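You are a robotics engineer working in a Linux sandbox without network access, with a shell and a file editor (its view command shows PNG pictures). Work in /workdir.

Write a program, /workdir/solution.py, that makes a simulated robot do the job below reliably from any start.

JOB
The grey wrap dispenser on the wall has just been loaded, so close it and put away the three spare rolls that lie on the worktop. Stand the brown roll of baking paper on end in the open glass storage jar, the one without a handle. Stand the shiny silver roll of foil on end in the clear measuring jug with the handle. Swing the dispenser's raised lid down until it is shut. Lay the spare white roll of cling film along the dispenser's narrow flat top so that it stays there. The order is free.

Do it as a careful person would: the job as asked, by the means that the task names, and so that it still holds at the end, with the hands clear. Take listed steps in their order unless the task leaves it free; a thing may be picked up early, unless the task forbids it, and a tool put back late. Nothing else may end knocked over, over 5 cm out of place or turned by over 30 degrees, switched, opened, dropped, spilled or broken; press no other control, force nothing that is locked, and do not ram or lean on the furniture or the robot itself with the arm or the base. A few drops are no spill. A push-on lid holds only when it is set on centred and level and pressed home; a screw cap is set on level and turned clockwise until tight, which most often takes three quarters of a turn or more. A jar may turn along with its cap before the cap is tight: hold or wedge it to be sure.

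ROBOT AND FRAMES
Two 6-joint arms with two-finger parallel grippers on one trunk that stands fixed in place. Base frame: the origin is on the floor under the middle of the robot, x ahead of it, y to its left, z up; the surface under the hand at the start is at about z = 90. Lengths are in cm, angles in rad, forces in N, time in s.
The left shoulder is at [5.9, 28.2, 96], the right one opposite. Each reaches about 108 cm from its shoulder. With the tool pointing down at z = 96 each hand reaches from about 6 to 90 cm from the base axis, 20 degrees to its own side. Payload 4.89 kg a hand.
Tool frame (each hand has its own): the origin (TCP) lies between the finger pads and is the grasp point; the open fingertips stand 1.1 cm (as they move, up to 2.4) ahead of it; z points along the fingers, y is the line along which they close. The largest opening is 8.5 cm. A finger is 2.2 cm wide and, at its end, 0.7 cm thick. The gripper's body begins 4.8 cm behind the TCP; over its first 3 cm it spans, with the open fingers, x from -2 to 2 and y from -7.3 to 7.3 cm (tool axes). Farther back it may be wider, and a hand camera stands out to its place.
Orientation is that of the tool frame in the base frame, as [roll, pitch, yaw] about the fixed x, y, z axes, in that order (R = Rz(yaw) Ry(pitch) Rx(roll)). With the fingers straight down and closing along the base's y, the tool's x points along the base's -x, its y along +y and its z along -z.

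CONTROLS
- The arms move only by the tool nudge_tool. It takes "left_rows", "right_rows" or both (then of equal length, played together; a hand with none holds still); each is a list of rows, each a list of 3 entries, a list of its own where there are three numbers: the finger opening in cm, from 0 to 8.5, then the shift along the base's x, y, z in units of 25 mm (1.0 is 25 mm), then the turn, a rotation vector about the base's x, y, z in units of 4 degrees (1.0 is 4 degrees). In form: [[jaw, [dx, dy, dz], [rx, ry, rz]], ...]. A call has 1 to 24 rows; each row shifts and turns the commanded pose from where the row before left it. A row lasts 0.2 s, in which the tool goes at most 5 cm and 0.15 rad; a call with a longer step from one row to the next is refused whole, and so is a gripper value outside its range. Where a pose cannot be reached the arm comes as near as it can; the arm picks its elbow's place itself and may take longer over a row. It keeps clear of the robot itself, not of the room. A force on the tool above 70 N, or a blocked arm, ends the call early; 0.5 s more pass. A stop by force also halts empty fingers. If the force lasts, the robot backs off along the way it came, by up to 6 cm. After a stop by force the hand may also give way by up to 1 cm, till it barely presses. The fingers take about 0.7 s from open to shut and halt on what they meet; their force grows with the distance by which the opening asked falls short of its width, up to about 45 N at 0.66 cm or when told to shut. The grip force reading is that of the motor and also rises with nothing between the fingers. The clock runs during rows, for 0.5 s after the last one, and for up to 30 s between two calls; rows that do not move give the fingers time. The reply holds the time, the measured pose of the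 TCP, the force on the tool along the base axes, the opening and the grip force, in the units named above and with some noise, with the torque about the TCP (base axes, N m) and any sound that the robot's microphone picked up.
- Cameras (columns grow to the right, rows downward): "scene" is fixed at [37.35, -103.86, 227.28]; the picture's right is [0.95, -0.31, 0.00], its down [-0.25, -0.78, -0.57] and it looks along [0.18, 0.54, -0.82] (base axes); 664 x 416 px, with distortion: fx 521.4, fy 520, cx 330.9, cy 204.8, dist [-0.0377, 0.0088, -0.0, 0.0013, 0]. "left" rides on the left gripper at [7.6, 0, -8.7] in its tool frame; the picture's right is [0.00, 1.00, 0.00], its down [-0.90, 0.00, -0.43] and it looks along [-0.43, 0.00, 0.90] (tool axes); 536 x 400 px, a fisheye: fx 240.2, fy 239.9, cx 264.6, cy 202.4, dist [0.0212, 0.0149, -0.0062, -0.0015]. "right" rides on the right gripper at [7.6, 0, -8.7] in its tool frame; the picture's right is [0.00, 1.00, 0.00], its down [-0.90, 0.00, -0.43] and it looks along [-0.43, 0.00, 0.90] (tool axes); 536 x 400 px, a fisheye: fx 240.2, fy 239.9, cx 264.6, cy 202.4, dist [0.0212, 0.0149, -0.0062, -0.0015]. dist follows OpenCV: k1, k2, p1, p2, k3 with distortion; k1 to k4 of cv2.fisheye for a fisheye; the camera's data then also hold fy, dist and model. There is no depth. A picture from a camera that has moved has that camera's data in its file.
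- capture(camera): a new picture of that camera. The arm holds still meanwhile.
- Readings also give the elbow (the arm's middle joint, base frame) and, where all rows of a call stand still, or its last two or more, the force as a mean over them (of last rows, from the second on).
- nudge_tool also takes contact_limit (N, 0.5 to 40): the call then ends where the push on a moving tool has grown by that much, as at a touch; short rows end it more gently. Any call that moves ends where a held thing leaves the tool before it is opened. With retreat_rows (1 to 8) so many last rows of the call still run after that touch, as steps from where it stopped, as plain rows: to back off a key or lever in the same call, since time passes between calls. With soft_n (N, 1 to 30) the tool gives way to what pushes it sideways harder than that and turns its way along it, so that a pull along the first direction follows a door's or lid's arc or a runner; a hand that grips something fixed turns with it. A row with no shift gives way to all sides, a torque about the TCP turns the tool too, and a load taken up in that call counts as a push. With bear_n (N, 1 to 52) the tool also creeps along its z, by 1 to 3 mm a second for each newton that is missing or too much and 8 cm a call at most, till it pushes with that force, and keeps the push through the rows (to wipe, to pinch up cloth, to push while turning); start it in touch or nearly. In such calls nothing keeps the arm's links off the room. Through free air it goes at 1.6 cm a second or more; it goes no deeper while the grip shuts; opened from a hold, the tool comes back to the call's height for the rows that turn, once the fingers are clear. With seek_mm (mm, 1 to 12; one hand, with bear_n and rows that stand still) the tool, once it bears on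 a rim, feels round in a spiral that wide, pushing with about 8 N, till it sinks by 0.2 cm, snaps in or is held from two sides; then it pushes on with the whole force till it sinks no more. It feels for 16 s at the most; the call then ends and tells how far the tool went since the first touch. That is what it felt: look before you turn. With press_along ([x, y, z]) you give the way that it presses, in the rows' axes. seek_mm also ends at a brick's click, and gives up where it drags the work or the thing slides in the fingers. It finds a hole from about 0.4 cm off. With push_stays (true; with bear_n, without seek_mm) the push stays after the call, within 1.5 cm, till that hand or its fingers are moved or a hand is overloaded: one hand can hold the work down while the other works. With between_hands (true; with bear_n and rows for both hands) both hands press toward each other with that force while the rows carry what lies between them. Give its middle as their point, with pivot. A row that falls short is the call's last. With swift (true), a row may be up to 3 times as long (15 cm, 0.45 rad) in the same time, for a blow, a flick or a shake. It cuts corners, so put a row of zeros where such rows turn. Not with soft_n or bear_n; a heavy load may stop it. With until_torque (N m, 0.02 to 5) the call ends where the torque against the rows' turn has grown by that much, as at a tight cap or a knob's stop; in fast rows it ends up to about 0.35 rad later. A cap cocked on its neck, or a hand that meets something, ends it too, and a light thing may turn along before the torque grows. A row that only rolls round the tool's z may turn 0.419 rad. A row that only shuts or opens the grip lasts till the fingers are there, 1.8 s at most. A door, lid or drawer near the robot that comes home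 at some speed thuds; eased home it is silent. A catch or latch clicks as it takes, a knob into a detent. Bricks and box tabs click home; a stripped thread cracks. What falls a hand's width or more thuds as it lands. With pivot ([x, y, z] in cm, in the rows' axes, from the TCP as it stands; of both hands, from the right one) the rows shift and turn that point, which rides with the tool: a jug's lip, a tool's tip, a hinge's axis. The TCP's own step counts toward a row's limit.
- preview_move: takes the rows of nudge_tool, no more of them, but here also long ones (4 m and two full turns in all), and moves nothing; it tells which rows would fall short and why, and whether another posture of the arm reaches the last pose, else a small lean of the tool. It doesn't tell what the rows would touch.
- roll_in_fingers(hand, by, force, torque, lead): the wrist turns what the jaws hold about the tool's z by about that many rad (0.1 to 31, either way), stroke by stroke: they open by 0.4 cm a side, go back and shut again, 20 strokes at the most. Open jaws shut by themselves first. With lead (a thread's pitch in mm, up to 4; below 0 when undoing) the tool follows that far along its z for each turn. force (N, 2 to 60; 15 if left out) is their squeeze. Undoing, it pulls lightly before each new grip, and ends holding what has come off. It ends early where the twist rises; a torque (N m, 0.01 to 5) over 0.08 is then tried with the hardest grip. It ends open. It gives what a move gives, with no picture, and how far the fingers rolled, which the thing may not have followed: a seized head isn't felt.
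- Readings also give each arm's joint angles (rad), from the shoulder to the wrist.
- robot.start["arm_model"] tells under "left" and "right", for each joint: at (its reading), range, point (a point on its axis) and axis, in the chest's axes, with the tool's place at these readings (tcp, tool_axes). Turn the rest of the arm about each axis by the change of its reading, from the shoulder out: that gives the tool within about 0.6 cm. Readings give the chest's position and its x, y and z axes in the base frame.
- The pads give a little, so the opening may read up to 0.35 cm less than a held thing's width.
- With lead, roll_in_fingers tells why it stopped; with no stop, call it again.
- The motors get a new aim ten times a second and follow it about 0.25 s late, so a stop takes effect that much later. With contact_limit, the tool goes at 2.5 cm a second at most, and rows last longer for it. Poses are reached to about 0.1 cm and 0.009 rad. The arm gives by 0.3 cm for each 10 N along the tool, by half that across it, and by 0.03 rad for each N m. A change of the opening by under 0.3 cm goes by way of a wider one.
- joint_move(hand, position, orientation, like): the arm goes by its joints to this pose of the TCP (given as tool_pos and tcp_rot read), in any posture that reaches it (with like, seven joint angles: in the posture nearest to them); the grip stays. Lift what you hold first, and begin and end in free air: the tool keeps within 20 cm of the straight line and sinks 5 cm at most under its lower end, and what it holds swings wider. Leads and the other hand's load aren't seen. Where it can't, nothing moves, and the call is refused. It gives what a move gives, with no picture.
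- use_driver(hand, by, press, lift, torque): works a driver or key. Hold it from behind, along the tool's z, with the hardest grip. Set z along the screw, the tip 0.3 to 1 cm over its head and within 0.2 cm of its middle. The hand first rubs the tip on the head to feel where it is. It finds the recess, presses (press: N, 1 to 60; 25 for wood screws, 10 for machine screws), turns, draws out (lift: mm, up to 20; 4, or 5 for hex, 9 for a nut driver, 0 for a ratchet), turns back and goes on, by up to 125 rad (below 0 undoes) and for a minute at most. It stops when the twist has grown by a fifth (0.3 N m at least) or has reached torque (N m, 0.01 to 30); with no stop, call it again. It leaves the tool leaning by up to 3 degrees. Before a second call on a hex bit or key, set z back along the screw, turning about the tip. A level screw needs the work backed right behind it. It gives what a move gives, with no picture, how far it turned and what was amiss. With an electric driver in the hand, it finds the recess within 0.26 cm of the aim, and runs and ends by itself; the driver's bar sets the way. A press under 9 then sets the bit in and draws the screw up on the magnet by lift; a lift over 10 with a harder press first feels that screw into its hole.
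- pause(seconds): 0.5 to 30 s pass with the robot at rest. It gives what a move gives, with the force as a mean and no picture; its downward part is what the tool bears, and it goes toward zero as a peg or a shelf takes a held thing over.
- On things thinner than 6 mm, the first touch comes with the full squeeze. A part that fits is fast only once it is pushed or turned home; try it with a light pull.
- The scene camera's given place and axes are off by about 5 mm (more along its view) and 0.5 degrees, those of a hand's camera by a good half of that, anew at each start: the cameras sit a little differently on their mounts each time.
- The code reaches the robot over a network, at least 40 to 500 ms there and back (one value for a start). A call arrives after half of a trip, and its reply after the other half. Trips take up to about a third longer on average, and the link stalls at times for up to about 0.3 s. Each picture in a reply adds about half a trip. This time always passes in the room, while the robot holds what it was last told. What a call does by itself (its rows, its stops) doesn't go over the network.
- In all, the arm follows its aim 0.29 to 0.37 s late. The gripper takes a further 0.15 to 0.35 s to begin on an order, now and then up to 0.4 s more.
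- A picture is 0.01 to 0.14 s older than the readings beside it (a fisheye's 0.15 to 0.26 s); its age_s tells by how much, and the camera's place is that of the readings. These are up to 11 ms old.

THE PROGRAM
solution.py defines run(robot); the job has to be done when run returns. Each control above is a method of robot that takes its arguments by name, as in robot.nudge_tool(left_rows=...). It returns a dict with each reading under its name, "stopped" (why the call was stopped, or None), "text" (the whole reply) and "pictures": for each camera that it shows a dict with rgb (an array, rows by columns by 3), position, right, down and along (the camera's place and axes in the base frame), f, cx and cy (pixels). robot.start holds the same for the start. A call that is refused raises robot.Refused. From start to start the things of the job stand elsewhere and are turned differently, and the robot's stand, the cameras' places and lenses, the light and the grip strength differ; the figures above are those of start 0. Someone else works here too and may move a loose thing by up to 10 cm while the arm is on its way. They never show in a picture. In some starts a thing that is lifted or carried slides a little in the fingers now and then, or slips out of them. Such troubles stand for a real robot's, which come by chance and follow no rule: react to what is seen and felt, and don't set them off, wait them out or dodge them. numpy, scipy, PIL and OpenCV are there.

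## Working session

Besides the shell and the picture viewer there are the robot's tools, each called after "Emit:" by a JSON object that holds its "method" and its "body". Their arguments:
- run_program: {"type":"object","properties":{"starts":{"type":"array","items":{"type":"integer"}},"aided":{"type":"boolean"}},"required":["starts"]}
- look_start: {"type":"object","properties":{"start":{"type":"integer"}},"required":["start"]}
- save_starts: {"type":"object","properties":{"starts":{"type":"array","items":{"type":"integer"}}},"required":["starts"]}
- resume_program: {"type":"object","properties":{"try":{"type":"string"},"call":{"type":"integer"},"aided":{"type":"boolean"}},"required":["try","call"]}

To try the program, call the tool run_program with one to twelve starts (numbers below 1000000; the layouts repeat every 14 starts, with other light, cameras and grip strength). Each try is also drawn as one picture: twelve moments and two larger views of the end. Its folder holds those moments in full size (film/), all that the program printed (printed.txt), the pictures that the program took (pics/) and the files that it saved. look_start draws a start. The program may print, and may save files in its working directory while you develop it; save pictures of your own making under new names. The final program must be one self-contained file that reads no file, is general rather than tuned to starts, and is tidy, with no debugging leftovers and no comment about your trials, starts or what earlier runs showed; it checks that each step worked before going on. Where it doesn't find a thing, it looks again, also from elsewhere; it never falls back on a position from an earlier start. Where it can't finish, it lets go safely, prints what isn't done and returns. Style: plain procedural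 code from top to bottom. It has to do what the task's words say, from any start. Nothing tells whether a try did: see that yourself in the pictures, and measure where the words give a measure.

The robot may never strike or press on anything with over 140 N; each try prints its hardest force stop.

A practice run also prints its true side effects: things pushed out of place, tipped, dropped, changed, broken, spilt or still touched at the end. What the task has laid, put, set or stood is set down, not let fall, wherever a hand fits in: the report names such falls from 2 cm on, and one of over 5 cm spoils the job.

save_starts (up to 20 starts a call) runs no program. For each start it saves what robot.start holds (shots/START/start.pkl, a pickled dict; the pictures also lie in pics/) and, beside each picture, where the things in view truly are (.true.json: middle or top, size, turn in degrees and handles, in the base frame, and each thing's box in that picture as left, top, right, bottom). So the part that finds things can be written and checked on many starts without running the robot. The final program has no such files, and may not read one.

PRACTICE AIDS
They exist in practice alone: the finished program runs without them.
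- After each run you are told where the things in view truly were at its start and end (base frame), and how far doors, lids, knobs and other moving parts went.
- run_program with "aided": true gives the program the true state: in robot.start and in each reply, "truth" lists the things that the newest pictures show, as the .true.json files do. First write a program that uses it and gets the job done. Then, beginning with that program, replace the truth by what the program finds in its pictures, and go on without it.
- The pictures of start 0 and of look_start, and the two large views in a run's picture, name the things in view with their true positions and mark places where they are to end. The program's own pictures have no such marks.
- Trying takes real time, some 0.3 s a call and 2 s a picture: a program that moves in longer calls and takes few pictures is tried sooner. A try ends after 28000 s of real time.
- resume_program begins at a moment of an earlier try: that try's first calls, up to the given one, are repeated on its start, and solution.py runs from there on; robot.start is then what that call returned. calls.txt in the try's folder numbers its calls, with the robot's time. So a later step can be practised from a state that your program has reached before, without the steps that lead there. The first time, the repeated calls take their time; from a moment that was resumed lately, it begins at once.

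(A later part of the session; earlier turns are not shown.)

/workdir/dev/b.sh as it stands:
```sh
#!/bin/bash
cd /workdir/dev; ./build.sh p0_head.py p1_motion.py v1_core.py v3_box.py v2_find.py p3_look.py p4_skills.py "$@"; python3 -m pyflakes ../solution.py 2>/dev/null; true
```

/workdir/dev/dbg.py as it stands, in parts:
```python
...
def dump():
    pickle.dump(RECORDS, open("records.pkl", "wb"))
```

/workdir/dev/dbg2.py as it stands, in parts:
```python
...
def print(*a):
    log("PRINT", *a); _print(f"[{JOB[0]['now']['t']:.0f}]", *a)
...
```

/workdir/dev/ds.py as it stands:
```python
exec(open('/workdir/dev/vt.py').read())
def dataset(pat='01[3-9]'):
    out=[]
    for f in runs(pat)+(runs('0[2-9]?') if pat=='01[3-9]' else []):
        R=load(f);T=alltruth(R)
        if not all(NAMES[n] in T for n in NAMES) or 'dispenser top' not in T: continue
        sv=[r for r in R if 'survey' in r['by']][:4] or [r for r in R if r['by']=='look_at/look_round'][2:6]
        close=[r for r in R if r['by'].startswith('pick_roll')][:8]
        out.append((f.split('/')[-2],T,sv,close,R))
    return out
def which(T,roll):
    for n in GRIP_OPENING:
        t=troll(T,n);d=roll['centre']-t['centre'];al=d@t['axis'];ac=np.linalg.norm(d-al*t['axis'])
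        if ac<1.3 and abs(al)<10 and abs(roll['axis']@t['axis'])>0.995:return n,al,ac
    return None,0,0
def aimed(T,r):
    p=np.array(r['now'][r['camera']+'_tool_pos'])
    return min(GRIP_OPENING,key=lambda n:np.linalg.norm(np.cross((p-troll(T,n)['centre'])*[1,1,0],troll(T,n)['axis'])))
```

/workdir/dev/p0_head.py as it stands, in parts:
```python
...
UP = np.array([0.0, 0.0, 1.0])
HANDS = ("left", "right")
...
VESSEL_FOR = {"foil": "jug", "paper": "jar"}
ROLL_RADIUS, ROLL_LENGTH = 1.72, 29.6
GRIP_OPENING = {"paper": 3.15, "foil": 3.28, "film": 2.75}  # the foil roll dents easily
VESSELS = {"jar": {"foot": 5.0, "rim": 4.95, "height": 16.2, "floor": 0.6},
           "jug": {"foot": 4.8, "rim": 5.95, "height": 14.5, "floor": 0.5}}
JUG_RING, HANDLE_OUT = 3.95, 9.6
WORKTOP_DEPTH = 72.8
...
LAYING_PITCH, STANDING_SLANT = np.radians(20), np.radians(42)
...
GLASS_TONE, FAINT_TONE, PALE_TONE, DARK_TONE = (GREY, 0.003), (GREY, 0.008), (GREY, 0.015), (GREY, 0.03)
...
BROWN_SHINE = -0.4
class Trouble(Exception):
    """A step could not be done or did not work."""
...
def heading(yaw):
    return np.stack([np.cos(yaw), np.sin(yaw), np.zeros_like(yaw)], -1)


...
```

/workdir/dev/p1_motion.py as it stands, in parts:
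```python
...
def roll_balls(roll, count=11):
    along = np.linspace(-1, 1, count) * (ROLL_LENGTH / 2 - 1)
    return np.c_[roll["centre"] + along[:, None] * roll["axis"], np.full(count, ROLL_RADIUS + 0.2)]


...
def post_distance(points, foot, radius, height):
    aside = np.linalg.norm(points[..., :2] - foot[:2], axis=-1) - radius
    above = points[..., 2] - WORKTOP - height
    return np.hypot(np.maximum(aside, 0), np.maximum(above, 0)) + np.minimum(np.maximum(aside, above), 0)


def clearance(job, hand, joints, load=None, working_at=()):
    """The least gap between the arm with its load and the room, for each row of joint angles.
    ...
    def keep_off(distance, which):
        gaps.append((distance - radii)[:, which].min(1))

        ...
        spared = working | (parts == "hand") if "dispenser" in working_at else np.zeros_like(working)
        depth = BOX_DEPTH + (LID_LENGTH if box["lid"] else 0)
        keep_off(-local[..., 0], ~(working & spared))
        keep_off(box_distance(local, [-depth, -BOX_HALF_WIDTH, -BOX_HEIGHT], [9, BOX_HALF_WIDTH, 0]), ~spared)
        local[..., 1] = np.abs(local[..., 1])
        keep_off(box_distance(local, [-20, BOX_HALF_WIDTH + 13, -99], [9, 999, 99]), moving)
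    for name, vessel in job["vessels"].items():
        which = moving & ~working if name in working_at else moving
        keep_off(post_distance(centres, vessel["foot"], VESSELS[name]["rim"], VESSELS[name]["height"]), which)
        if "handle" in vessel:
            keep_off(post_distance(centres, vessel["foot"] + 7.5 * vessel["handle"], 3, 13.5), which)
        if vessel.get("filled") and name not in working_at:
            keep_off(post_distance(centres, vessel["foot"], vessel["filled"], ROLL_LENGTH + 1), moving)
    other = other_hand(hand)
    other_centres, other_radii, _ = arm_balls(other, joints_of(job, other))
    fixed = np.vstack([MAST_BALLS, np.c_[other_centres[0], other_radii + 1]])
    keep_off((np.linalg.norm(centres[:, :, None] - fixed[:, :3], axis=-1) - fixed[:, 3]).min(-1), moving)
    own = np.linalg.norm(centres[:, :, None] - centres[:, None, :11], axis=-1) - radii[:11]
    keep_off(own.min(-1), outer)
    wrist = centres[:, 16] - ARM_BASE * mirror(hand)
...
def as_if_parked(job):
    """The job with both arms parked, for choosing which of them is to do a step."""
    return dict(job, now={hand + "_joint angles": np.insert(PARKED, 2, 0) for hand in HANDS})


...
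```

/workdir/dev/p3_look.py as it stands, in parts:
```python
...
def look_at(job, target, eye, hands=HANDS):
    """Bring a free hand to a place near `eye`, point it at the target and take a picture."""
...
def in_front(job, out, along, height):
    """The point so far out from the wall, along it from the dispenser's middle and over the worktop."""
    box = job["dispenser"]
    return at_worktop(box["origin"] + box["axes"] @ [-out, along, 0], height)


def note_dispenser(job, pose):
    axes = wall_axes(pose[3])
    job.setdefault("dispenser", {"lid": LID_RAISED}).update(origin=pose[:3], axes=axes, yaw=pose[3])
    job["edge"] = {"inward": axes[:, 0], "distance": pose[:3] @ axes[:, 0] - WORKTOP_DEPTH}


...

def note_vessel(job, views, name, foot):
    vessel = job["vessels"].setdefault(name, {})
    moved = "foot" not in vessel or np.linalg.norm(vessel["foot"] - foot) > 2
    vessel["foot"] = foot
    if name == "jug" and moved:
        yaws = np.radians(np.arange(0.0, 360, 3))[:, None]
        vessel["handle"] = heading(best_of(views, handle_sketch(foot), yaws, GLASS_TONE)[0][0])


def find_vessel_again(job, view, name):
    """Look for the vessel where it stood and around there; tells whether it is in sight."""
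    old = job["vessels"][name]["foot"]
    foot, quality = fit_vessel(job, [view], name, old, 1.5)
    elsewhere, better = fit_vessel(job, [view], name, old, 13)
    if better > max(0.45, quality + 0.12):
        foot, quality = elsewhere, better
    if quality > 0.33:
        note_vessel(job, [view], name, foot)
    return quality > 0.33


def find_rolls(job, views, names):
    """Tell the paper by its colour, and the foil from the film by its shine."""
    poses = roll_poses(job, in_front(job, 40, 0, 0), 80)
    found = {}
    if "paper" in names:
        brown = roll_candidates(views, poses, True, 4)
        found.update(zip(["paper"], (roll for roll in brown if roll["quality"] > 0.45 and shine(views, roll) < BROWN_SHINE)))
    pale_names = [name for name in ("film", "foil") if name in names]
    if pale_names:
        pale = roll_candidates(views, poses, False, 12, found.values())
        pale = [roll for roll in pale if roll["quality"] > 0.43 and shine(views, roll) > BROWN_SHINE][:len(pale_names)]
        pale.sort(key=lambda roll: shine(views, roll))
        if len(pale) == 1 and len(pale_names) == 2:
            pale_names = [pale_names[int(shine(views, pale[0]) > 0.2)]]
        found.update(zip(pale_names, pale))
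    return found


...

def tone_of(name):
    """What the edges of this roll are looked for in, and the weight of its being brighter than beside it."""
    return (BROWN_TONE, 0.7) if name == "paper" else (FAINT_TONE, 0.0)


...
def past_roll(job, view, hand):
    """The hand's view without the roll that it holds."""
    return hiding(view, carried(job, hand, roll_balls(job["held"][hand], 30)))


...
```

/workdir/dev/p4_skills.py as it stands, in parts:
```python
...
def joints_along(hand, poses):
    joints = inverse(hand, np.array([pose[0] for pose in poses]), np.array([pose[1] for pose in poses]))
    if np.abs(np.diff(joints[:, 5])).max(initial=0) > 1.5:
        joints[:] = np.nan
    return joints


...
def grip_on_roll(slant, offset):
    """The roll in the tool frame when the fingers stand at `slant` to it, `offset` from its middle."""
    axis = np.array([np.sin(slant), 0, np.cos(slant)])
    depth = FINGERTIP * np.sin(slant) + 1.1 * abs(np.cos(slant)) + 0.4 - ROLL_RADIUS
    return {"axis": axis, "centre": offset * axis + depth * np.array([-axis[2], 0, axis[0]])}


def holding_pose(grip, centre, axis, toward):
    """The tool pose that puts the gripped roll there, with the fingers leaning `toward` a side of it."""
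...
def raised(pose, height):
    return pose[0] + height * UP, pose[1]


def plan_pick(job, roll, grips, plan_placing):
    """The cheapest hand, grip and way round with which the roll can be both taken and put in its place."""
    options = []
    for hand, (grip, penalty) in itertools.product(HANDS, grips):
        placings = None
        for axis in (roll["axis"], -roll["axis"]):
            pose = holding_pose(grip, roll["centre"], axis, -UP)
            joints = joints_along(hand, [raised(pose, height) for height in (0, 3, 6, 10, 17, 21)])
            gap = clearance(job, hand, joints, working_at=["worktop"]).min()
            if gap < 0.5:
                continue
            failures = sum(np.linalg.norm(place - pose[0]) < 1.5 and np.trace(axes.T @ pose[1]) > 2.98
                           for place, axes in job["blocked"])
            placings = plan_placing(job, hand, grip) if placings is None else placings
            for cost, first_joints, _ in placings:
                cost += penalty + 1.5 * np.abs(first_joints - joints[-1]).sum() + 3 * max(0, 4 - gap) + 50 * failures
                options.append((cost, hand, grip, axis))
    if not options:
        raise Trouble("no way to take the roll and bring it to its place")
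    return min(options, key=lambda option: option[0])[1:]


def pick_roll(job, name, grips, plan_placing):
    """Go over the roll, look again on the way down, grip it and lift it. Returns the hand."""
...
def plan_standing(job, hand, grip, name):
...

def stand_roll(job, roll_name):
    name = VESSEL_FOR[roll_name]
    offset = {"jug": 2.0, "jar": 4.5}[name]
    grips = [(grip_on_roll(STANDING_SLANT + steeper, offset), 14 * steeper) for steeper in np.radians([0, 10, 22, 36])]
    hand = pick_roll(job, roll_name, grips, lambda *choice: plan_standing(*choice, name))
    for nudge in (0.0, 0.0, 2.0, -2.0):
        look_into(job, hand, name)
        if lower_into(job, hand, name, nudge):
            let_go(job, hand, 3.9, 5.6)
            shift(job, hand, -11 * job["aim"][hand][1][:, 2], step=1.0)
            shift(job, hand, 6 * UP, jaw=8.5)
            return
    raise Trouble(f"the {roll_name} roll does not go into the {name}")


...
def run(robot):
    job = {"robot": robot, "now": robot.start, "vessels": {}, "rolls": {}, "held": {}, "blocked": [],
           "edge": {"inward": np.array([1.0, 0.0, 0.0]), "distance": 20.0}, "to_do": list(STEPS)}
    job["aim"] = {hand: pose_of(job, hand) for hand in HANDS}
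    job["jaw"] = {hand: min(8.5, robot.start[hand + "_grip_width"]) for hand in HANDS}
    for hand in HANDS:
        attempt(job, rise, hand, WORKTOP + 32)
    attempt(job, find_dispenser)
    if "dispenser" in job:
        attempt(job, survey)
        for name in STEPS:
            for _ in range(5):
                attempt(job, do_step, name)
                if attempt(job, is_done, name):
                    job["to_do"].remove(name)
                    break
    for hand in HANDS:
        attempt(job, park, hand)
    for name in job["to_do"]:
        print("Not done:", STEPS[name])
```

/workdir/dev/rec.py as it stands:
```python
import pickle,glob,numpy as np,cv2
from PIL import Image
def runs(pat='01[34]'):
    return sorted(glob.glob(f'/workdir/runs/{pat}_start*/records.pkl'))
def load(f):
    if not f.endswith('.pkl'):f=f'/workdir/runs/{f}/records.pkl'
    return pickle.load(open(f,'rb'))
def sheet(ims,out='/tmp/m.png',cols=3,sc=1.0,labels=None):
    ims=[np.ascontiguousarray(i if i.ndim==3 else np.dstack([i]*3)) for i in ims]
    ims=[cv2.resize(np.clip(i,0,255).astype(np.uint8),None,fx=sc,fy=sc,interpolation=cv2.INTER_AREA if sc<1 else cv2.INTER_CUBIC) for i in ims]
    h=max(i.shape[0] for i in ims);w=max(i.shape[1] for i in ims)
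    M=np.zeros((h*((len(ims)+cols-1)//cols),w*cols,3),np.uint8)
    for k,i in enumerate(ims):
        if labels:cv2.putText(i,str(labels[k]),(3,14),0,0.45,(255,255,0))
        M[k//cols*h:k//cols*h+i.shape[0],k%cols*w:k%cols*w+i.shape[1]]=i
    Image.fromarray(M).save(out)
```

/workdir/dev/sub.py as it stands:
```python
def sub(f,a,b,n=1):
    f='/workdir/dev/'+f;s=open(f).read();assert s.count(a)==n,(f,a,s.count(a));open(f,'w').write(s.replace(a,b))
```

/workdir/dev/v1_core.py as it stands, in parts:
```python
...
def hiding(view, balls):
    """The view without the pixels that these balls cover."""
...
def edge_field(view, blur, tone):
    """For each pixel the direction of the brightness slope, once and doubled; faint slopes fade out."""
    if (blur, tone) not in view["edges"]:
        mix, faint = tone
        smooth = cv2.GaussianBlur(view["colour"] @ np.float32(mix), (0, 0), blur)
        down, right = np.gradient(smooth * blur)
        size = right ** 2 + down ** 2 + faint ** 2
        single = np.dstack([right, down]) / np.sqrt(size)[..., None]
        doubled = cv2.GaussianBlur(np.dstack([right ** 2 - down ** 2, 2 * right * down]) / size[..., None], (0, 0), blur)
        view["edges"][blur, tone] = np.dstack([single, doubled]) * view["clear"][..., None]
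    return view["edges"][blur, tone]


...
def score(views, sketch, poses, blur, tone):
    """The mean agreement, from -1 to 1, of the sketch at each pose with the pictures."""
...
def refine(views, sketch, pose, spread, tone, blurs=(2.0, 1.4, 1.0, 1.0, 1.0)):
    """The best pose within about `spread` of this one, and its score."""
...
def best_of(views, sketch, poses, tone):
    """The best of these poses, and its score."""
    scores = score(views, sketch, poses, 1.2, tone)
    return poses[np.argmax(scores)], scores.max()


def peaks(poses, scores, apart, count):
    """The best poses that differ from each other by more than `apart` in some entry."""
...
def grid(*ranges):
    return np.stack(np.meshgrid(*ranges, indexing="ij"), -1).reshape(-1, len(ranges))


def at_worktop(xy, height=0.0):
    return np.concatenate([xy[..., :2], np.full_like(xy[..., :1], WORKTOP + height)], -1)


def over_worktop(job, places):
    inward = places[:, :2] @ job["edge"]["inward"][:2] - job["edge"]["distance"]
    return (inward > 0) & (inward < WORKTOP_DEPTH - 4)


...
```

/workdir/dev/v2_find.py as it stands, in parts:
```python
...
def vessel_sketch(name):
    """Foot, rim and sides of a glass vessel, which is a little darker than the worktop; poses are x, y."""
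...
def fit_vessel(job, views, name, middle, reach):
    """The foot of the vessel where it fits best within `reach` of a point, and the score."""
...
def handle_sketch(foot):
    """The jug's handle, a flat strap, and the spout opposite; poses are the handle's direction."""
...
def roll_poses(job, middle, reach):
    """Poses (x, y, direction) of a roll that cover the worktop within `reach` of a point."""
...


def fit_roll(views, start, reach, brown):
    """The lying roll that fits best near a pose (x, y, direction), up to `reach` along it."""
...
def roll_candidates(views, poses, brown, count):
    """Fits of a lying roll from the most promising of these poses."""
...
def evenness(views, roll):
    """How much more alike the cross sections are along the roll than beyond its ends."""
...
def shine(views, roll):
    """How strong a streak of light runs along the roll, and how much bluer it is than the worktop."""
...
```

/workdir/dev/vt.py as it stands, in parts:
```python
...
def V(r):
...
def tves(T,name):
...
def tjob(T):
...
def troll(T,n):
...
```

```bash
cd /workdir/dev; cat > /tmp/a.py <<'E'
exec(open('/workdir/dev/ds.py').read())
from multiprocessing import Pool
D=dataset()
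def one(i):
    name,T,sv,close,R=D[i];job=tjob(T);S=[V(r) for r in sv];b=job['dispenser'];mid=at_worktop(b['origin']-40*b['axes'][:,0]);row=[]
    steps=np.arange(-85,85,0.9);P=mid[:2]+grid(steps,steps);P=P[over_worktop(job,P)&(np.linalg.norm(P-mid[:2],axis=1)<85)]
    for n in('jug','jar'):
        sk=vessel_sketch(n);sc=score(S,sk,P,1.6,GLASS_TONE)
        fits=[refine(S,sk,s,1.2,GLASS_TONE) for s in peaks(P,sc,3.0,8)]
        f=tves(T,n)[0][:2];o=tves(T,'jar' if n=='jug' else 'jug')[0][:2]
        tr=max([q for p,q in fits if np.linalg.norm(p-f)<1.5],default=0)
        ot=max([q for p,q in fits if np.linalg.norm(p-o)<8],default=0)
        fa=max([(q,*((at_worktop(p)-b['origin'])@b['axes'])[:2]) for p,q in fits if np.linalg.norm(p-f)>=1.5 and np.linalg.norm(p-o)>=8],default=(0,0,0))
        row+=[tr,ot,*fa]
    return name,np.round(row,2)
np.set_printoptions(linewidth=200,precision=2,suppress=True)
with Pool(2) as p:
    for r in p.map(one,range(len(D))):print(r[0][:3]+r[0][9:],' '.join(f'{x:.2f}' if abs(x)<1 else f'{x:.0f}' for x in r[1]))
E
time python3 /tmp/a.py
```

```text
0131 0.57 0.31 0.29 -27 -68 0.48 0.34 0.26 -21 47
0132 0.57 0.30 0.28 -27 -68 0.63 0.33 0.28 -36 31
0134 0.62 0.00 0.27 -27 -69 0.45 0.34 0.29 -36 31
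0136 0.44 0.31 0.25 -36 32 0.59 0.27 0.27 -36 31
0137 0.62 0.30 0.27 -26 -68 0.45 0.40 0.28 -35 32
0138 0.62 0.23 0.31 -27 -68 0.50 0.41 0.28 -27 -67
01410 0.65 0.22 0.27 -27 -68 0.52 0.42 0.30 -36 31
01412 0.61 0.28 0.26 -35 32 0.54 0.35 0.27 -36 31
01413 0.70 0.24 0.25 -34 32 0.55 0.38 0.29 -35 31
01414 0.68 0.31 0.28 -35 -33 0.54 0.38 0.38 -36 -32
0148 0.63 0.24 0.30 -27 -68 0.49 0.40 0.28 -28 -67
0149 0.55 0.30 0.23 -36 31 0.54 0.35 0.28 -36 31
0150 0.61 0.29 0.30 -27 -68 0.56 0.35 0.30 -36 31
0158 0.60 0.21 0.28 -27 -68 0.54 0.39 0.30 -16 -28
0161 0.59 0.32 0.29 -26 -68 0.48 0.35 0.27 -33 -30
01610 0.68 0.22 0.28 -27 -68 0.50 0.40 0.33 -36 31
01613 0.69 0.24 0.26 -36 31 0.55 0.38 0.32 -35 31
0162 0.53 0.35 0.26 -27 -68 0.64 0.32 0.29 -36 32
0164 0.63 0.26 0.26 -27 -69 0.47 0.36 0.31 -15 -28
0166 0.47 0.35 0.26 -26 -69 0.62 0.26 0.27 -35 31
0167 0.63 0.27 0.24 -35 31 0.40 0.41 0.28 -35 31
0169 0.55 0.28 0.27 -27 -70 0.50 0.36 0.30 -36 31
018118 0.62 0.29 0.25 -35 31 0.56 0.38 0.30 -35 31
018119 0.62 0.25 0.26 -27 -68 0.39 0.38 0.30 -36 31
real	0m59.610s
user	1m47.287s
sys	0m4.138s
```

```bash
cd /workdir/dev; cat > /tmp/a.py <<'E'
exec(open('/workdir/dev/ds.py').read())
from multiprocessing import Pool
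D=dataset()
base_field=edge_field
MODE=[None]
def edge_field(view,blur,tone):
    key=(blur,tone,MODE[0])
    if key not in view['edges']:
        f=base_field(view,blur,tone)
        if MODE[0]:
            kind,c,sg=MODE[0]
            sm=cv2.GaussianBlur(view['colour'],(0,0),blur)
            if kind=='grey':
                d,r=np.gradient(sm.mean(2)*blur);size=d*d+r*r
            else:
                d,r=np.gradient((sm-sm.mean(2,keepdims=True))*blur,axis=(0,1));size=(d*d+r*r).sum(2)
            if sg:size=cv2.GaussianBlur(size,(0,0),sg)
            f=f/(1+size/c**2)[...,None]
        view['edges'][key]=np.float32(f)
    return view['edges'][key]
MODES=[None,('grey',0.04,0),('grey',0.04,3),('grey',0.08,3),('col',0.01,3),('col',0.02,3),('col',0.02,0)]
def one(i):
    name,T,sv,close,R=D[i];job=tjob(T);S=[V(r) for r in sv];b=job['dispenser'];mid=at_worktop(b['origin']-40*b['axes'][:,0]);out=[]
    steps=np.arange(-85,85,0.9);P=mid[:2]+grid(steps,steps);P=P[over_worktop(job,P)&(np.linalg.norm(P-mid[:2],axis=1)<85)]
    for n in('jug','jar'):
        MODE[0]=None
        sk=vessel_sketch(n);sc=score(S,sk,P,1.6,GLASS_TONE);st=peaks(P,sc,3.0,20);row=[]
        f=tves(T,n)[0][:2];o=tves(T,'jar' if n=='jug' else 'jug')[0][:2]
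        for m in MODES:
            MODE[0]=m
            fits=[refine(S,sk,s,1.2,GLASS_TONE,(1.4,1.0,1.0)) for s in st]
            tr=max([q for p,q in fits if np.linalg.norm(p-f)<1.5],default=0)
            fa=max([q for p,q in fits if np.linalg.norm(p-f)>=8 and np.linalg.norm(p-o)>=8],default=0)
            row.append((tr,fa))
        out.append(row)
    return out
with Pool(2) as p:a=np.array(p.map(one,range(len(D))))
np.set_printoptions(linewidth=200,precision=2,suppress=True)
for k,m in enumerate(MODES):print(m,*[(np.sort(a[:,j,k,0])[:3],np.sort(a[:,j,k,1])[-3:]) for j in(0,1)])
E
time python3 /tmp/a.py | sed 's/array//g'
```

```text
None (([0.44, 0.46, 0.52]), ([0.3 , 0.3 , 0.31])) (([0.38, 0.39, 0.45]), ([0.32, 0.33, 0.38]))
('grey', 0.04, 0) (([0.33, 0.33, 0.34]), ([0.19, 0.19, 0.19])) (([0.28, 0.29, 0.31]), ([0.21, 0.22, 0.23]))
('grey', 0.04, 3) (([0.34, 0.36, 0.36]), ([0.16, 0.17, 0.18])) (([0.28, 0.29, 0.33]), ([0.19, 0.19, 0.21]))
('grey', 0.08, 3) (([0.41, 0.43, 0.47]), ([0.2 , 0.2 , 0.22])) (([0.35, 0.36, 0.4 ]), ([0.24, 0.26, 0.29]))
('col', 0.01, 3) (([0.41, 0.43, 0.49]), ([0.22, 0.23, 0.23])) (([0.35, 0.36, 0.37]), ([0.18, 0.19, 0.21]))
('col', 0.02, 3) (([0.43, 0.46, 0.51]), ([0.23, 0.23, 0.24])) (([0.38, 0.38, 0.43]), ([0.2 , 0.21, 0.22]))
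('col', 0.02, 0) (([0.43, 0.45, 0.51]), ([0.23, 0.24, 0.24])) (([0.38, 0.39, 0.42]), ([0.24, 0.26, 0.28]))
real	3m59.846s
user	7m34.873s
sys	0m10.173s
```

```bash
cd /workdir/dev; grep -n "^def " v2_find.py; python3 - <<'E'
from sub import sub
sub('v1_core.py','''    """For each pixel the direction of the brightness slope, once and doubled; faint slopes fade out."""
    if (blur, tone) not in view["edges"]:
        mix, faint = tone
        smooth = cv2.GaussianBlur(view["colour"] @ np.float32(mix), (0, 0), blur)
        down, right = np.gradient(smooth * blur)
''','''    """For each pixel the direction of the brightness slope, once and doubled.

    Faint slopes fade out, and for glass so do those near a change of colour."""
    if (blur, tone) not in view["edges"]:
        mix, faint = tone
        smooth = blur * cv2.GaussianBlur(view["colour"], (0, 0), blur)
        down, right = np.gradient(smooth @ np.float32(mix))
''')
sub('v1_core.py','''        view["edges"][blur, tone] = np.dstack([single, doubled]) * view["clear"][..., None]
''','''        weight = view["clear"]
        if tone == GLASS_TONE:
            tinting = np.square(np.gradient(smooth - smooth.mean(2, keepdims=True), axis=(0, 1))).sum((0, 3))
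            weight = weight / (1 + cv2.GaussianBlur(tinting, (0, 0), 3) / 0.02 ** 2)
        view["edges"][blur, tone] = np.dstack([single, doubled]) * weight[..., None]
''')
s=open('p3_look.py').read()
a=s.index('def find_rolls(job');b=s.index('def tone_of(name)')
s=s[:a]+'''def without_roll(view, roll):
    return hiding(view, roll_balls(roll, 30) + [0, 0, 0, 0.5])


def find_rolls(job, views, names):
    """Tell the paper by its colour, and the foil from the film by its shine."""
    poses = roll_poses(job, in_front(job, 40, 0, 0), 80)
    found = {}
    for brown, kinds in ((True, ["paper"]), (False, ["film", "foil"])):
        kinds = [name for name in kinds if name in names]
        fits = roll_candidates(views, poses, brown, 5 * len(kinds) + 2) if kinds else []
        fits = [roll for roll in fits if brown == (shine(views, roll) < BROWN_SHINE)]
        rolls = []
        for _ in kinds:
            merits = [(roll["quality"] + evenness(views, roll)) / 2 for roll in fits]
            if max(merits, default=0) > 0.45:
                roll = fits[np.argmax(merits)]
                rolls.append((shine(views, roll), roll))
                views = [without_roll(view, roll) for view in views]
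        if len(rolls) == 1 and rolls[0][0] > 0.2:
            kinds.reverse()
        found.update(zip(kinds, (roll for _, roll in sorted(rolls, key=lambda pair: pair[0]))))
    return found


def survey(job):
    """Find the empty vessels and the rolls that are still to be put away; look from elsewhere if one is missing."""
    rolls = [name for name in GRIP_OPENING if name in job["to_do"]]
    vessels = [vessel for name, vessel in VESSEL_FOR.items() if name in rolls]
    views = []
    for out, height, alongs in ((52, 42, (45, 15, -15, -45)), (38, 38, (-56, -28, 0, 28, 56))):
        views += [look_at(job, in_front(job, out + 5, along, 0), in_front(job, out, along, height)) for along in alongs]
        job["vessels"] = {name: vessel for name, vessel in job["vessels"].items() if name not in vessels}
        for name in list(vessels):
            foot, quality = fit_vessel(job, views, name, in_front(job, 40, 0, 0), 85)
            if quality > {"jug": 0.39, "jar": 0.32}[name]:
                note_vessel(job, views, name, foot)
                vessels.remove(name)
        job["rolls"] = find_rolls(job, views, rolls)
        if not vessels and len(job["rolls"]) == len(rolls):
            return


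def find_roll_again(job, view, name):
    """Measure the roll from close by; it is forgotten if it no longer lies where it was seen."""
    rolls, brown = job["rolls"], name == "paper"
    old = rolls.pop(name)
    for other in rolls.values():
        view = without_roll(view, other)
    roll = fit_roll([view], np.r_[old["centre"][:2], np.arctan2(old["axis"][1], old["axis"][0])], 1.2, brown)
    elsewhere = max(fit["quality"] for fit in roll_candidates([view], roll_poses(job, old["centre"], 14), brown, 5))
    found_there_twice = any(np.linalg.norm(centre - old["centre"]) < 2 for centre in job["doubted"])
    if roll["quality"] < (0.3 if found_there_twice else max(0.36, elsewhere - 0.075)):
        job["doubted"].append(old["centre"])
        raise Trouble(f"the {name} roll is not where it was seen")
    rolls[name] = dict(roll, shine=shine([view], roll))
    if name == "film" and "foil" in job["to_do"] and rolls[name]["shine"] > rolls.get("foil", {}).get("shine", 0.31):
        job["rolls"] = {{"film": "foil", "foil": "film"}.get(kind, kind): roll for kind, roll in rolls.items()}
        raise Trouble("from close by this roll shines like the foil")
    return rolls[name]


'''+s[b:]
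open('p3_look.py','w').write(s)
sub('v1_core.py','return (inward > 0) & (inward < WORKTOP_DEPTH - 4)','return (inward > 2) & (inward < WORKTOP_DEPTH - 9)')
sub('p4_skills.py','"held": {}, "blocked": [],','"held": {}, "blocked": [], "doubted": [],')
E
cat > ev_all.py <<'E'
exec(open('/workdir/dev/ds.py').read())
exec(open('/workdir/dev/p3_look.py').read())
from multiprocessing import Pool
D=dataset(sys.argv[1]) if len(sys.argv)>1 else dataset()
def one(i):
    name,T,sv,close,R=D[i];job=tjob(T);job['vessels']={};S=[V(r) for r in sv];o={}
    F=find_rolls(job,S,list(GRIP_OPENING))
    for n in GRIP_OPENING:
        o['roll err '+n]=[np.linalg.norm(F[n]['centre']-troll(T,n)['centre']) if n in F else 99]
    if 'film' in F and 'foil' in F:o['shine gap']=[shine(S,F['foil'])-shine(S,F['film'])]
    for n in('jug','jar'):
        f,q=fit_vessel(job,S,n,in_front(job,40,0,0),85);job['vessels'][n]={'foot':f}
        o['survey q '+n]=[q];o['survey err '+n]=[np.linalg.norm(f-tves(T,n)[0])]
    for r in R:
        k=r['by'].split('/')[0]
        if k in('look_into','lower_into') and r['held']:
            h=r['camera'];g=r['held'][h];n=VESSEL_FOR[g['name']];j=dict(job,now=r['now'],held=r['held'])
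            if k=='lower_into' and r['now'][h+'_tool_pos'][2]>121:continue
            v=past_roll(j,V(r),h);t=tves(T,n)[0]
            f,q=fit_vessel(j,[v],n,t,1.5);o.setdefault(f'{k} q {n}',[]).append(q)
            o.setdefault(f'{k} null {n}',[]).append(max(fit_vessel(j,[v],n,t+7*heading(np.array(a)),1.5)[1] for a in np.arange(6.)))
    return name,o
with Pool(2) as p:res=p.map(one,range(len(D)))
for k in sorted({k for _,o in res for k in o}):
    a=sorted((round(float(x),2),n[:3]+'/'+n[9:]) for n,o in res for x in o.get(k,[]))
    print(k,len(a),*(a[-3:] if 'err' in k or 'null' in k else a[:3]))
E
time python3 ev_all.py
```

```text
5:def vessel_sketch(name):
30:def fit_vessel(job, views, name, middle, reach):
43:def handle_sketch(foot):
60:def roll_sketch(placing, step, detailed=True):
80:def lying_near(centre, yaw):
88:def roll_poses(job, middle, reach):
95:def fit_roll(views, start, reach, brown):
107:def roll_candidates(views, poses, brown, count):
116:def cross_sections(view, roll, along, radii):
124:def evenness(views, roll):
141:def shine(views, roll):
152:def in_fingers(job, hand):
163:def tip_sketch(placing, step):
look_into null jar 12 (0.23, '018/119') (0.24, '016/9') (0.28, '016/7')
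look_into null jug 10 (0.16, '016/6') (0.16, '016/9') (0.19, '015/8')
look_into q jar 12 (0.32, '016/6') (0.37, '016/1') (0.45, '016/4')
look_into q jug 10 (0.48, '015/8') (0.53, '016/9') (0.54, '015/0')
lower_into null jar 12 (0.3, '016/2') (0.32, '015/0') (0.33, '018/118')
lower_into null jug 10 (0.28, '016/6') (0.29, '015/0') (0.32, '016/7')
lower_into q jar 12 (0.33, '018/118') (0.37, '016/4') (0.38, '018/119')
lower_into q jug 10 (0.36, '016/2') (0.42, '016/10') (0.43, '016/1')
roll err film 24 (0.72, '018/119') (1.0, '014/13') (1.12, '016/13')
roll err foil 24 (0.56, '016/4') (0.61, '018/118') (0.88, '014/9')
roll err paper 24 (0.52, '015/0') (0.77, '016/9') (0.78, '014/9')
shine gap 24 (0.08, '015/0') (0.1, '016/7') (0.11, '013/7')
survey err jar 24 (0.54, '015/0') (0.55, '013/2') (0.55, '016/2')
survey err jug 24 (0.63, '016/13') (0.66, '016/9') (0.96, '014/9')
survey q jar 24 (0.38, '016/7') (0.38, '018/119') (0.43, '013/1')
survey q jug 24 (0.43, '013/6') (0.46, '016/6') (0.52, '016/2')
real	3m47.641s
user	6m58.137s
sys	0m18.103s
```

```bash
cd /workdir/dev; cat > /tmp/a.py <<'E'
exec(open('/workdir/dev/ds.py').read())
exec(open('/workdir/dev/p3_look.py').read())
from multiprocessing import Pool
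D=dataset('01[5-9]')
def one(i):
    name,T,sv,close,R=D[i];job=tjob(T);out=[];rng=np.random.default_rng(i)
    for r in R:
        k=r['by'].split('/')[0];h=r['camera'];j=dict(job,now=r['now'],held=r['held'],vessels={n:{'foot':tves(T,n)[0]} for n in VESSELS})
        if k in('look_into','lower_into') and r['held']:
            ns=[VESSEL_FOR[r['held'][h]['name']]];v=past_roll(j,V(r),h)
            if k=='lower_into' and r['now'][h+'_tool_pos'][2]>121:k='over'
        elif k=='pick_roll':
            v=V(r);ns=[n for n in VESSELS if np.linalg.norm(tves(T,n)[0]-troll(T,aimed(T,r))['centre'])<30 and 'filled' not in r['job']['vessels'].get(n,{})]
        else:continue
        for n in ns:
            t=tves(T,n)[0]
            for d in(0.4,3,6,10):
                b=t+d*heading(np.array(rng.uniform(0,6.3)))
                f,q=fit_vessel(j,[v],n,b,1.5);g,p=fit_vessel(j,[v],n,b,13)
                out.append((name,k,n,d,q,np.linalg.norm(f-t),p,np.linalg.norm(g-t)))
    return out
with Pool(2) as p:res=sum(p.map(one,range(len(D))),[])
pickle.dump(res,open('/tmp/res.pkl','wb'))
np.set_printoptions(linewidth=200,precision=2,suppress=True)
for k in('pick_roll','look_into','over','lower_into'):
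  for n in VESSELS:
    a=np.array([r[3:] for r in res if r[1]==k and r[2]==n]);s=a[a[:,0]<1];m=a[a[:,0]>1]
    wrong=a[a[:,4]>2]
    print(k,n,len(s),'stay q',np.sort(s[:,1])[:3],'err',np.sort(s[:,2])[-2:],'| wrong best',len(wrong),np.sort(wrong[:,3])[-3:],'| moved gain',np.sort((m[:,3]-m[:,1])[(m[:,4]<2)&(m[:,2]>2)])[:3])
E
time python3 /tmp/a.py
```

```text
pick_roll jar 23 stay q [0.25 0.31 0.32] err [1.04 1.27] | wrong best 5 [0.4 0.4 0.4] | moved gain [0.04 0.07 0.13]
pick_roll jug 29 stay q [0.35 0.4  0.4 ] err [0.93 0.98] | wrong best 0 [] | moved gain [0.21 0.24 0.24]
look_into jar 12 stay q [0.32 0.37 0.45] err [0.82 0.88] | wrong best 0 [] | moved gain [0.13 0.15 0.2 ]
look_into jug 10 stay q [0.48 0.53 0.54] err [0.98 1.1 ] | wrong best 0 [] | moved gain [0.3  0.35 0.36]
over jar 12 stay q [0.   0.28 0.28] err [0.68 0.83] | wrong best 4 [0.15 0.19 0.2 ] | moved gain [0.12 0.13 0.15]
over jug 10 stay q [0.33 0.34 0.4 ] err [0.92 1.01] | wrong best 2 [0.28 0.33] | moved gain [0.16 0.17 0.18]
lower_into jar 12 stay q [0.36 0.37 0.38] err [0.8 0.8] | wrong best 4 [0.43 0.43 0.43] | moved gain [0.05 0.07 0.16]
lower_into jug 10 stay q [0.36 0.42 0.43] err [0.8  0.95] | wrong best 1 [0.23] | moved gain [0.14 0.18 0.18]
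real	1m4.438s
user	1m45.192s
sys	0m9.147s
```

```bash
cd /workdir/dev; python3 - <<'E'
from sub import sub
sub('p3_look.py','''def note_vessel(job, views, name, foot):
    vessel = job["vessels"].setdefault(name, {})
    moved = "foot" not in vessel or np.linalg.norm(vessel["foot"] - foot) > 2
    vessel["foot"] = foot
    if name == "jug" and moved:
        yaws = np.radians(np.arange(0.0, 360, 3))[:, None]
        vessel["handle"] = heading(best_of(views, handle_sketch(foot), yaws, GLASS_TONE)[0][0])
''','''def note_vessel(job, views, name, foot):
    vessel = job["vessels"].setdefault(name, {})
    moved = "foot" not in vessel or np.linalg.norm(vessel["foot"] - foot) > 2
    vessel["foot"] = foot
    if name == "jug":
        yaw, quality = best_of(views, handle_sketch(foot), np.radians(np.arange(0.0, 360, 3))[:, None], GLASS_TONE)
        if moved or quality > vessel["handle_quality"] + 0.1:
            vessel.update(handle=heading(yaw[0]), handle_quality=quality)
''')
sub('p3_look.py','''    if better > max(0.45, quality + 0.12):
        foot, quality = elsewhere, better
    if quality > 0.33:
        note_vessel(job, [view], name, foot)
    return quality > 0.33
''','''    if better > max(0.35, quality + 0.1):
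        foot, quality = elsewhere, better
    if quality > 0.29:
        note_vessel(job, [view], name, foot)
    return quality > 0.29
''')
sub('p1_motion.py','''        keep_off(post_distance(centres, vessel["foot"], VESSELS[name]["rim"], VESSELS[name]["height"]), which)
        if "handle" in vessel:
            keep_off(post_distance(centres, vessel["foot"] + 7.5 * vessel["handle"], 3, 13.5), which)
''','''        keep_off(post_distance(centres, vessel["foot"], VESSELS[name]["rim"], VESSELS[name]["height"]), which)
        for out in (-5.7, 7.0, HANDLE_OUT - 0.7) if "handle" in vessel else ():
            keep_off(post_distance(centres, vessel["foot"] + out * vessel["handle"], 1.5, 14.3), which)
''')
E
cat > sim_plan.py <<'E'
exec(open('/workdir/dev/ds.py').read())
exec(open('/workdir/dev/p3_look.py').read());exec(open('/workdir/dev/p4_skills.py').read())
from multiprocessing import Pool
import collections
STANDS=[(95,-34.3,0),(100,-29.3,0),(95,15.8,0),(95,35.8,0),(95,20.8,0),(105,-4.3,0),(100,40.8,0),(84.3,92.5,45),(105,-34.3,0)]
def scene(i,dmin=8.3,dmax=13):
    rng=np.random.default_rng(i);x,y,a=STANDS[i%len(STANDS)];job={'vessels':{},'rolls':{},'held':{},'blocked':[]}
    note_dispenser(job,np.array([x,y,132,np.radians(a)]));job['dispenser']['lid']=0;A=job['dispenser']['axes']
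    for n,(o,al) in dict(paper=(54,7.3),foil=(50,-13.7),film=(34,-2.7)).items():
        job['rolls'][n]={'centre':in_front(job,o,al,ROLL_RADIUS),'axis':A[:,0]}
    job['vessels']['jar']={'foot':in_front(job,54-rng.uniform(-13,8),7.3+rng.uniform(dmin-0.5,dmax),0)}
    d=rng.uniform(dmin,dmax)
    while 1:
        h=heading(np.array(rng.uniform(0,6.3)))
        if d-10*(h@A[:,1])>dmin-4.5:break
    job['vessels']['jug']={'foot':in_front(job,50-rng.uniform(-17,4),-13.7-d,0),'handle':h}
    return as_if_parked(job)
def one(i):
    job=scene(i,*map(float,sys.argv[2:]));o=[]
    for n,v in VESSEL_FOR.items():
        try:
            h,g,ax=plan_pick(job,job['rolls'][n],standing_grips(n),lambda *c:plan_standing(*c,v))[:3]
            o.append((n,round(np.degrees(np.arctan2(g['axis'][0],g['axis'][2]))),round(float(g['centre']@g['axis']),1)))
        except Trouble:
            o.append((n,'FAIL',i))
        job['vessels'][v]['filled']=7.0
    return o
if __name__=='__main__':
    t=time.time()
    with Pool(2) as p:res=sum(p.map(one,range(int(sys.argv[1]))),[])
    for n in VESSEL_FOR:
        print(n,dict(collections.Counter(r[1:] for r in res if r[0]==n and r[1]!='FAIL').most_common()),'FAIL',[r[2] for r in res if r[0]==n and r[1]=='FAIL'])
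    print(time.time()-t)
E
python3 - <<'E'
import sys;sys.path.insert(0,'/workdir/dev')
from sub import sub
sub('p4_skills.py','''def stand_roll(job, roll_name):
    name = VESSEL_FOR[roll_name]
    offset = {"jug": 2.0, "jar": 4.5}[name]
    grips = [(grip_on_roll(STANDING_SLANT + steeper, offset), 14 * steeper) for steeper in np.radians([0, 10, 22, 36])]
    hand = pick_roll(job, roll_name, grips, lambda *choice: plan_standing(*choice, name))
''','''def standing_grips(roll_name):
    """Grips that leave the hand above the vessel's rim, each with a cost for being steep or far off the middle."""
    least = {"foil": 2.0, "paper": 4.5}[roll_name]
    return [(grip_on_roll(STANDING_SLANT + steeper, least + farther), 14 * steeper + farther * (1 + 4 * steeper))
            for steeper in np.radians([0, 10, 22, 36]) for farther in (0, 2, 4, 5.5)]


def stand_roll(job, roll_name):
    name = VESSEL_FOR[roll_name]
    hand = pick_roll(job, roll_name, standing_grips(roll_name), lambda *choice: plan_standing(*choice, name))
''')
E
python3 sim_plan.py 108
```

```text
foil {(42, 2.0): 48, (42, 4.0): 19, (42, 7.5): 17, (42, 6.0): 9, (52, 4.0): 8, (52, 7.5): 2, (52, 6.0): 2, (64, 2.0): 1, (52, 2.0): 1} FAIL [0]
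paper {(42, 4.5): 56, (42, 6.5): 12, (42, 10.0): 11, (52, 4.5): 11, (42, 8.5): 8, (64, 4.5): 6, (52, 6.5): 1} FAIL [31, 79, 106]
262.31043791770935
```

```bash
cd /workdir/dev; cat > /tmp/a.py <<'E'
import sys;sys.argv=['x','1'];__name__='n'
exec(open('/workdir/dev/sim_plan.py').read())
for i,n in((0,'foil'),(31,'paper'),(79,'paper'),(106,'paper')):
    job=scene(i);v=VESSEL_FOR[n];roll=job['rolls'][n]
    if n=='paper':job['vessels']['jug']['filled']=7.0
    print(i,n,roll['centre'].round(1),{k:(x['foot'][:2]-roll['centre'][:2]).round(1) for k,x in job['vessels'].items()},job['vessels']['jug']['handle'].round(1))
    for hand in HANDS:
        for s in(1,-1):
            print('  ',hand,s,[f"{clearance(job,hand,joints_along(hand,[raised(holding_pose(g,roll['centre'],s*roll['axis'],-UP),h) for h in(0,3,6,10,17,21)]),working_at=['worktop']).min():.1f}" for g,_ in standing_grips(n)[::1]].__str__().replace("'","").replace('-99.0','x').replace(',',''))
        print('   placings',[len(plan_standing(job,hand,g,v)) for g,_ in standing_grips(n)])
E
python3 /tmp/a.py
```

```text
0 foil [ 45.  -48.   91.7] {'jar': array([-3.6, 30.2]), 'jug': array([ 0.1, -8.5])} [1.  0.1 0. ]
   left 1 [x x x x x x x x x x x x x x x x]
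   left -1 [x x x x x x x x x x x x x x x x]
   placings [0, 0, 0, 0, 0, 0, 0, 0, 0, 0, 0, 0, 0, 0, 0, 0]
   right 1 [x x x x x x x x -2.1 -0.7 -2.3 -4.8 -3.2 -1.6 0.2 0.4]
   right -1 [-1.6 -1.1 -0.3 0.4 -1.9 -1.0 -0.8 0.1 -2.2 -0.9 -1.1 -0.7 -3.3 -1.7 -0.9 -1.1]
   placings [10, 10, 10, 10, 10, 10, 10, 10, 8, 8, 8, 8, 0, 0, 2, 4]
31 paper [41.  28.1 91.7] {'jar': array([6. , 8.2]), 'jug': array([  1.2, -32.5])} [-1.   0.2  0. ]
   left 1 [x x x x x x x x x x x x x x x x]
   left -1 [-2.5 -1.8 -0.6 0.2 -3.0 -2.0 -0.7 0.2 -3.6 -2.4 -1.1 0.0 -4.0 -3.4 -2.1 -0.8]
   placings [16, 16, 16, 16, 14, 14, 13, 12, 8, 10, 10, 10, 1, 1, 3, 3]
   right 1 [-6.2 -8.1 -9.8 -10.6 -2.7 -4.7 -6.6 -8.0 1.7 0.1 -1.5 -2.5 0.5 1.7 2.9 2.1]
   right -1 [x x x x x x x x x x x x x x x x]
   placings [0, 1, 2, 3, 0, 0, 1, 1, 0, 0, 0, 0, 0, 0, 0, 0]
79 paper [41.  59.5 91.7] {'jar': array([-1.3, 10.2]), 'jug': array([ 15.9, -31.7])} [1.  0.2 0. ]
   left 1 [x x x x x x x x x x x x x x x x]
   left -1 [-2.6 -1.9 -0.7 -0.0 -3.2 -2.1 -0.9 0.0 -3.8 -2.6 -1.3 -0.2 -4.0 -3.6 -2.3 -1.1]
   placings [17, 17, 16, 15, 14, 13, 12, 12, 10, 10, 10, 10, 4, 4, 4, 4]
   right 1 [x x -4.1 -5.4 x x x x x x x x x x x x]
   right -1 [x x x x x x x x x x x x x x x x]
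   placings [0, 0, 0, 0, 0, 0, 0, 0, 0, 0, 0, 0, 0, 0, 0, 0]
106 paper [41.  59.5 91.7] {'jar': array([-0.3, 11.1]), 'jug': array([ 14. , -28.3])} [ 1.  -0.2  0. ]
   left 1 [x x x x x x x x x x x x x x x x]
   left -1 [-3.6 -2.6 -1.7 -0.8 -4.0 -2.8 -1.9 -0.9 -4.1 -3.6 -2.2 -1.3 -3.7 -4.1 -3.4 -2.3]
   placings [20, 19, 18, 18, 13, 12, 12, 11, 9, 10, 10, 10, 4, 3, 4, 4]
   right 1 [x x -4.1 -5.4 x x x x x x x x x x x x]
   right -1 [x x x x x x x x x x x x x x x x]
   placings [0, 0, 0, 0, 0, 0, 0, 0, 0, 0, 0, 0, 0, 0, 0, 0]
```

```bash
cd /workdir/dev; cat > /tmp/a.py <<'E'
exec(open('/workdir/dev/vt.py').read())
for f in runs('01[3-9]'):
    R=load(f);first={};out={}
    for k,r in enumerate(R):
        names=[t['name'] for t in r['seen'] or []]
        for t in r['seen'] or []:
            n=t['name'];c=t.get('centre') or t.get('top')
            if names.count(n)>1 or c is None or 'cherry' in n or n=='dispenser lid' or 'clip' in n:continue
            first.setdefault(n,np.array(c));d=np.array(c)-first[n]
            if np.linalg.norm(d)>1 and not('new ' in n and c[2]>93) and n not in out:out[n]=(k,r['now']['t'],d.round(1).tolist())
    if out:print(f.split('/')[-2],out)
E
python3 /tmp/a.py; grep -l "left the tool" ../runs/*/log.txt ../runs/*/calls.txt ../runs/*/printed.txt 2>/dev/null | head -30; grep -h "left the tool\|thing left\|row.*left" ../runs/01[5-8]*/log.txt | cut -c1-200 | head
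```

```text
014_start13 {'new kitchen foil roll': (22, 148.5, [0.2, -3.6, 0.0])}
016_start10 {'steel axle': (10, 88.2, [0.0, 0.0, -6.0])}
016_start2 {'steel axle': (9, 88.6, [0.0, 0.0, -6.0])}
018_start119 {'steel axle': (4, 33.8, [0.0, 0.0, -6.0])}
../runs/016_start6/log.txt
../runs/014_start13/printed.txt
80     left [ 86.2  36.  119.4] w 0.0 F 25.9 [-0.9, 0.4, -0.7] stopped in row 7 (left hand): the force on the tool changed by as much as w 
116     left [ 92.1  36.1 136.1] w 3.43 F 27.7 [-0.3, -0.1, -0.8] stopped in row 21 (left hand): the force on the tool changed by as much as  
120     left [ 91.8  36.  135.2] w 3.43 F 27.9 [0.5, 0.0, 0.1] stopped in row 9 (left hand): the force on the tool changed by as much as w 
187     left [ 39.1   4.5 106.6] w 3.49 F 9.4 [0.2, -0.6, 0.8] stopped in row 16 (left hand): the force on the tool changed by as much as  
259     left [ 44.   52.1 109.2] w 3.58 F 17.6 [-0.4, 0.7, 0.8] stopped in row 17 (left hand): the force on the tool changed by as much as  
78     left [ 78.1  86.2 119.6] w 0.0 F 16.0 [0.1, -1.0, 0.3] stopped in row 11 (left hand): the force on the tool changed by as much as  
112     left [ 82.2  90.4 136.2] w 3.36 F 24.8 [-0.1, -0.8, 0.1] stopped in row 22 (left hand): the force on the tool changed by as much as  
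116     left [ 82.1  90.2 135.3] w 3.36 F 25.2 [0.3, 0.5, 1.5] stopped in row 9 (left hand): the force on the tool changed by as much as w 
183     left [ 65.5  20.9 106.8] w 3.48 F 5.9 [-0.1, 0.1, -1.8] stopped in row 16 (left hand): the force on the tool changed by as much as  
242     left [ 18.2  86.1 109.7] w 3.59 F 15.8 [-0.1, -0.2, 0.3] stopped in row 14 (left hand): the force on the tool changed by as much as  
```

```bash
cd /workdir; grep -n -B6 -A6 "left the tool" runs/016_start6/log.txt | cut -c1-190; echo; grep -n -B3 -A5 "left the tool" runs/014_start13/printed.txt | cut -c1-200; python3 - <<'E'
exec(open('/workdir/dev/vt.py').read())
R=load('014_start13')
for k in range(17,27):
    r=R[k];t=[t for t in r['seen'] or [] if 'foil roll' in t['name']]
    print(k,r['by'],r['now']['t'],r['now'][r['camera']+'_tool_pos'] if r['camera']!='scene' else '',t and t[0]['centre'])
E
```

```text
66-166   handle 0.0 1.0
67-166   placing 3.67
68-169     left [ 42.6  -1.5 125. ] w 3.36 F 2.9 [0.1, -0.2, -1.1]  
69-170 PIC 16 left lower_into/stand_roll
70-170   slant 41.43
71-171     left [ 42.6  -1.5 125. ] w 3.36 F 2.8 [0.6, 0.5, -1.3]  
72:175     left [ 42.4  -1.8 116.5] w 3.36 F 3.0 [0.2, 0.0, -2.3] stopped in row 20 (left hand): the held thing left the tool; the commanded  
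73-178 PIC 17 left lower_into/stand_roll
74-178   vessel jug 1.5 [0.16 0.02] 0.5
75-186     left [ 42.4  -1.8 107.6] w 3.36 F 3.3 [0.4, -0.1, -1.3] stopped in row 12 (left hand): the force on the tool changed by as much as  
76-201 PIC 18 left look_at/roll_stands_in
77-201   best roll_sketch [0.   0.93 0.   0.8 ] 0.43
78-201   vessel jug 1.5 [-0.27  0.26] 0.58

10-laid t=113.0 right [ 70.  -34.3 146. ] w=8.5 F=0.1
11-gripped t=126.1 right [ 57.  -47.9  92.8] w=3.49 F=9.7 inhand err [-0. -0.  0.] tilt 90
12-lifted t=129.8 right [ 57.  -47.9 113.7] w=3.49 F=9.7 inhand err [-0.1  0.   0.1] tilt 90
13:TROUBLE the right arm was stopped on its way: stopped in row 6 (right hand): the held thing left the tool; the commanded pose is now the measured one
14-state t=138.8 left [ 41.3  48.  139.6] w=8.52 F=0.1
15-state t=138.8 right [ 50.9 -73.2 126.2] w=3.31 F=5.0 inhand err [-0.2 -0.   0.4] tilt 179
16-gripped t=156.0 right [ 55.7 -26.5  92.7] w=3.6 F=19.5 inhand err [0.2 0.  0.2] tilt 90
17-lifted t=159.7 right [ 55.6 -26.6 113.7] w=3.55 F=16.8 inhand err [-0.2 -0.   0.6] tilt 96
18-over t=167.4 right [ 51.    9.3 129.4] w=3.46 F=14.2 inhand err [-0.3  0.   0.6] tilt 174
17 pick_roll/stand_roll 118.5 [57.0, -47.9, 104.79] [55.0, -48.0, 91.7]
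18 pick_roll/stand_roll 129.8 [57.01, -47.88, 113.7] [55.0, -47.9, 112.5]
19 stand_roll/<lambda> 136.1 [53.01, -62.72, 125.09] [51.8, -63.4, 123.0]
20 run/<module> 138.8 [41.29, 48.04, 139.57] [49.8, -73.8, 123.9]
21 run/<module> 138.8 [50.92, -73.23, 126.18] [49.9, -73.9, 123.8]
22 pick_roll/stand_roll 148.5 [55.64, -26.56, 104.67] [55.2, -51.6, 91.7]
23 pick_roll/stand_roll 159.7 [55.64, -26.55, 113.68] [55.2, -51.6, 91.7]
24 stand_roll/<lambda> 164.7 [33.28, 10.04, 129.41] [55.2, -51.6, 91.7]
25 stand_roll/<lambda> 167.4 [50.99, 9.31, 129.44] [55.2, -51.6, 91.7]
26 stand_roll/<lambda> 167.4  [55.2, -51.6, 91.7]
```

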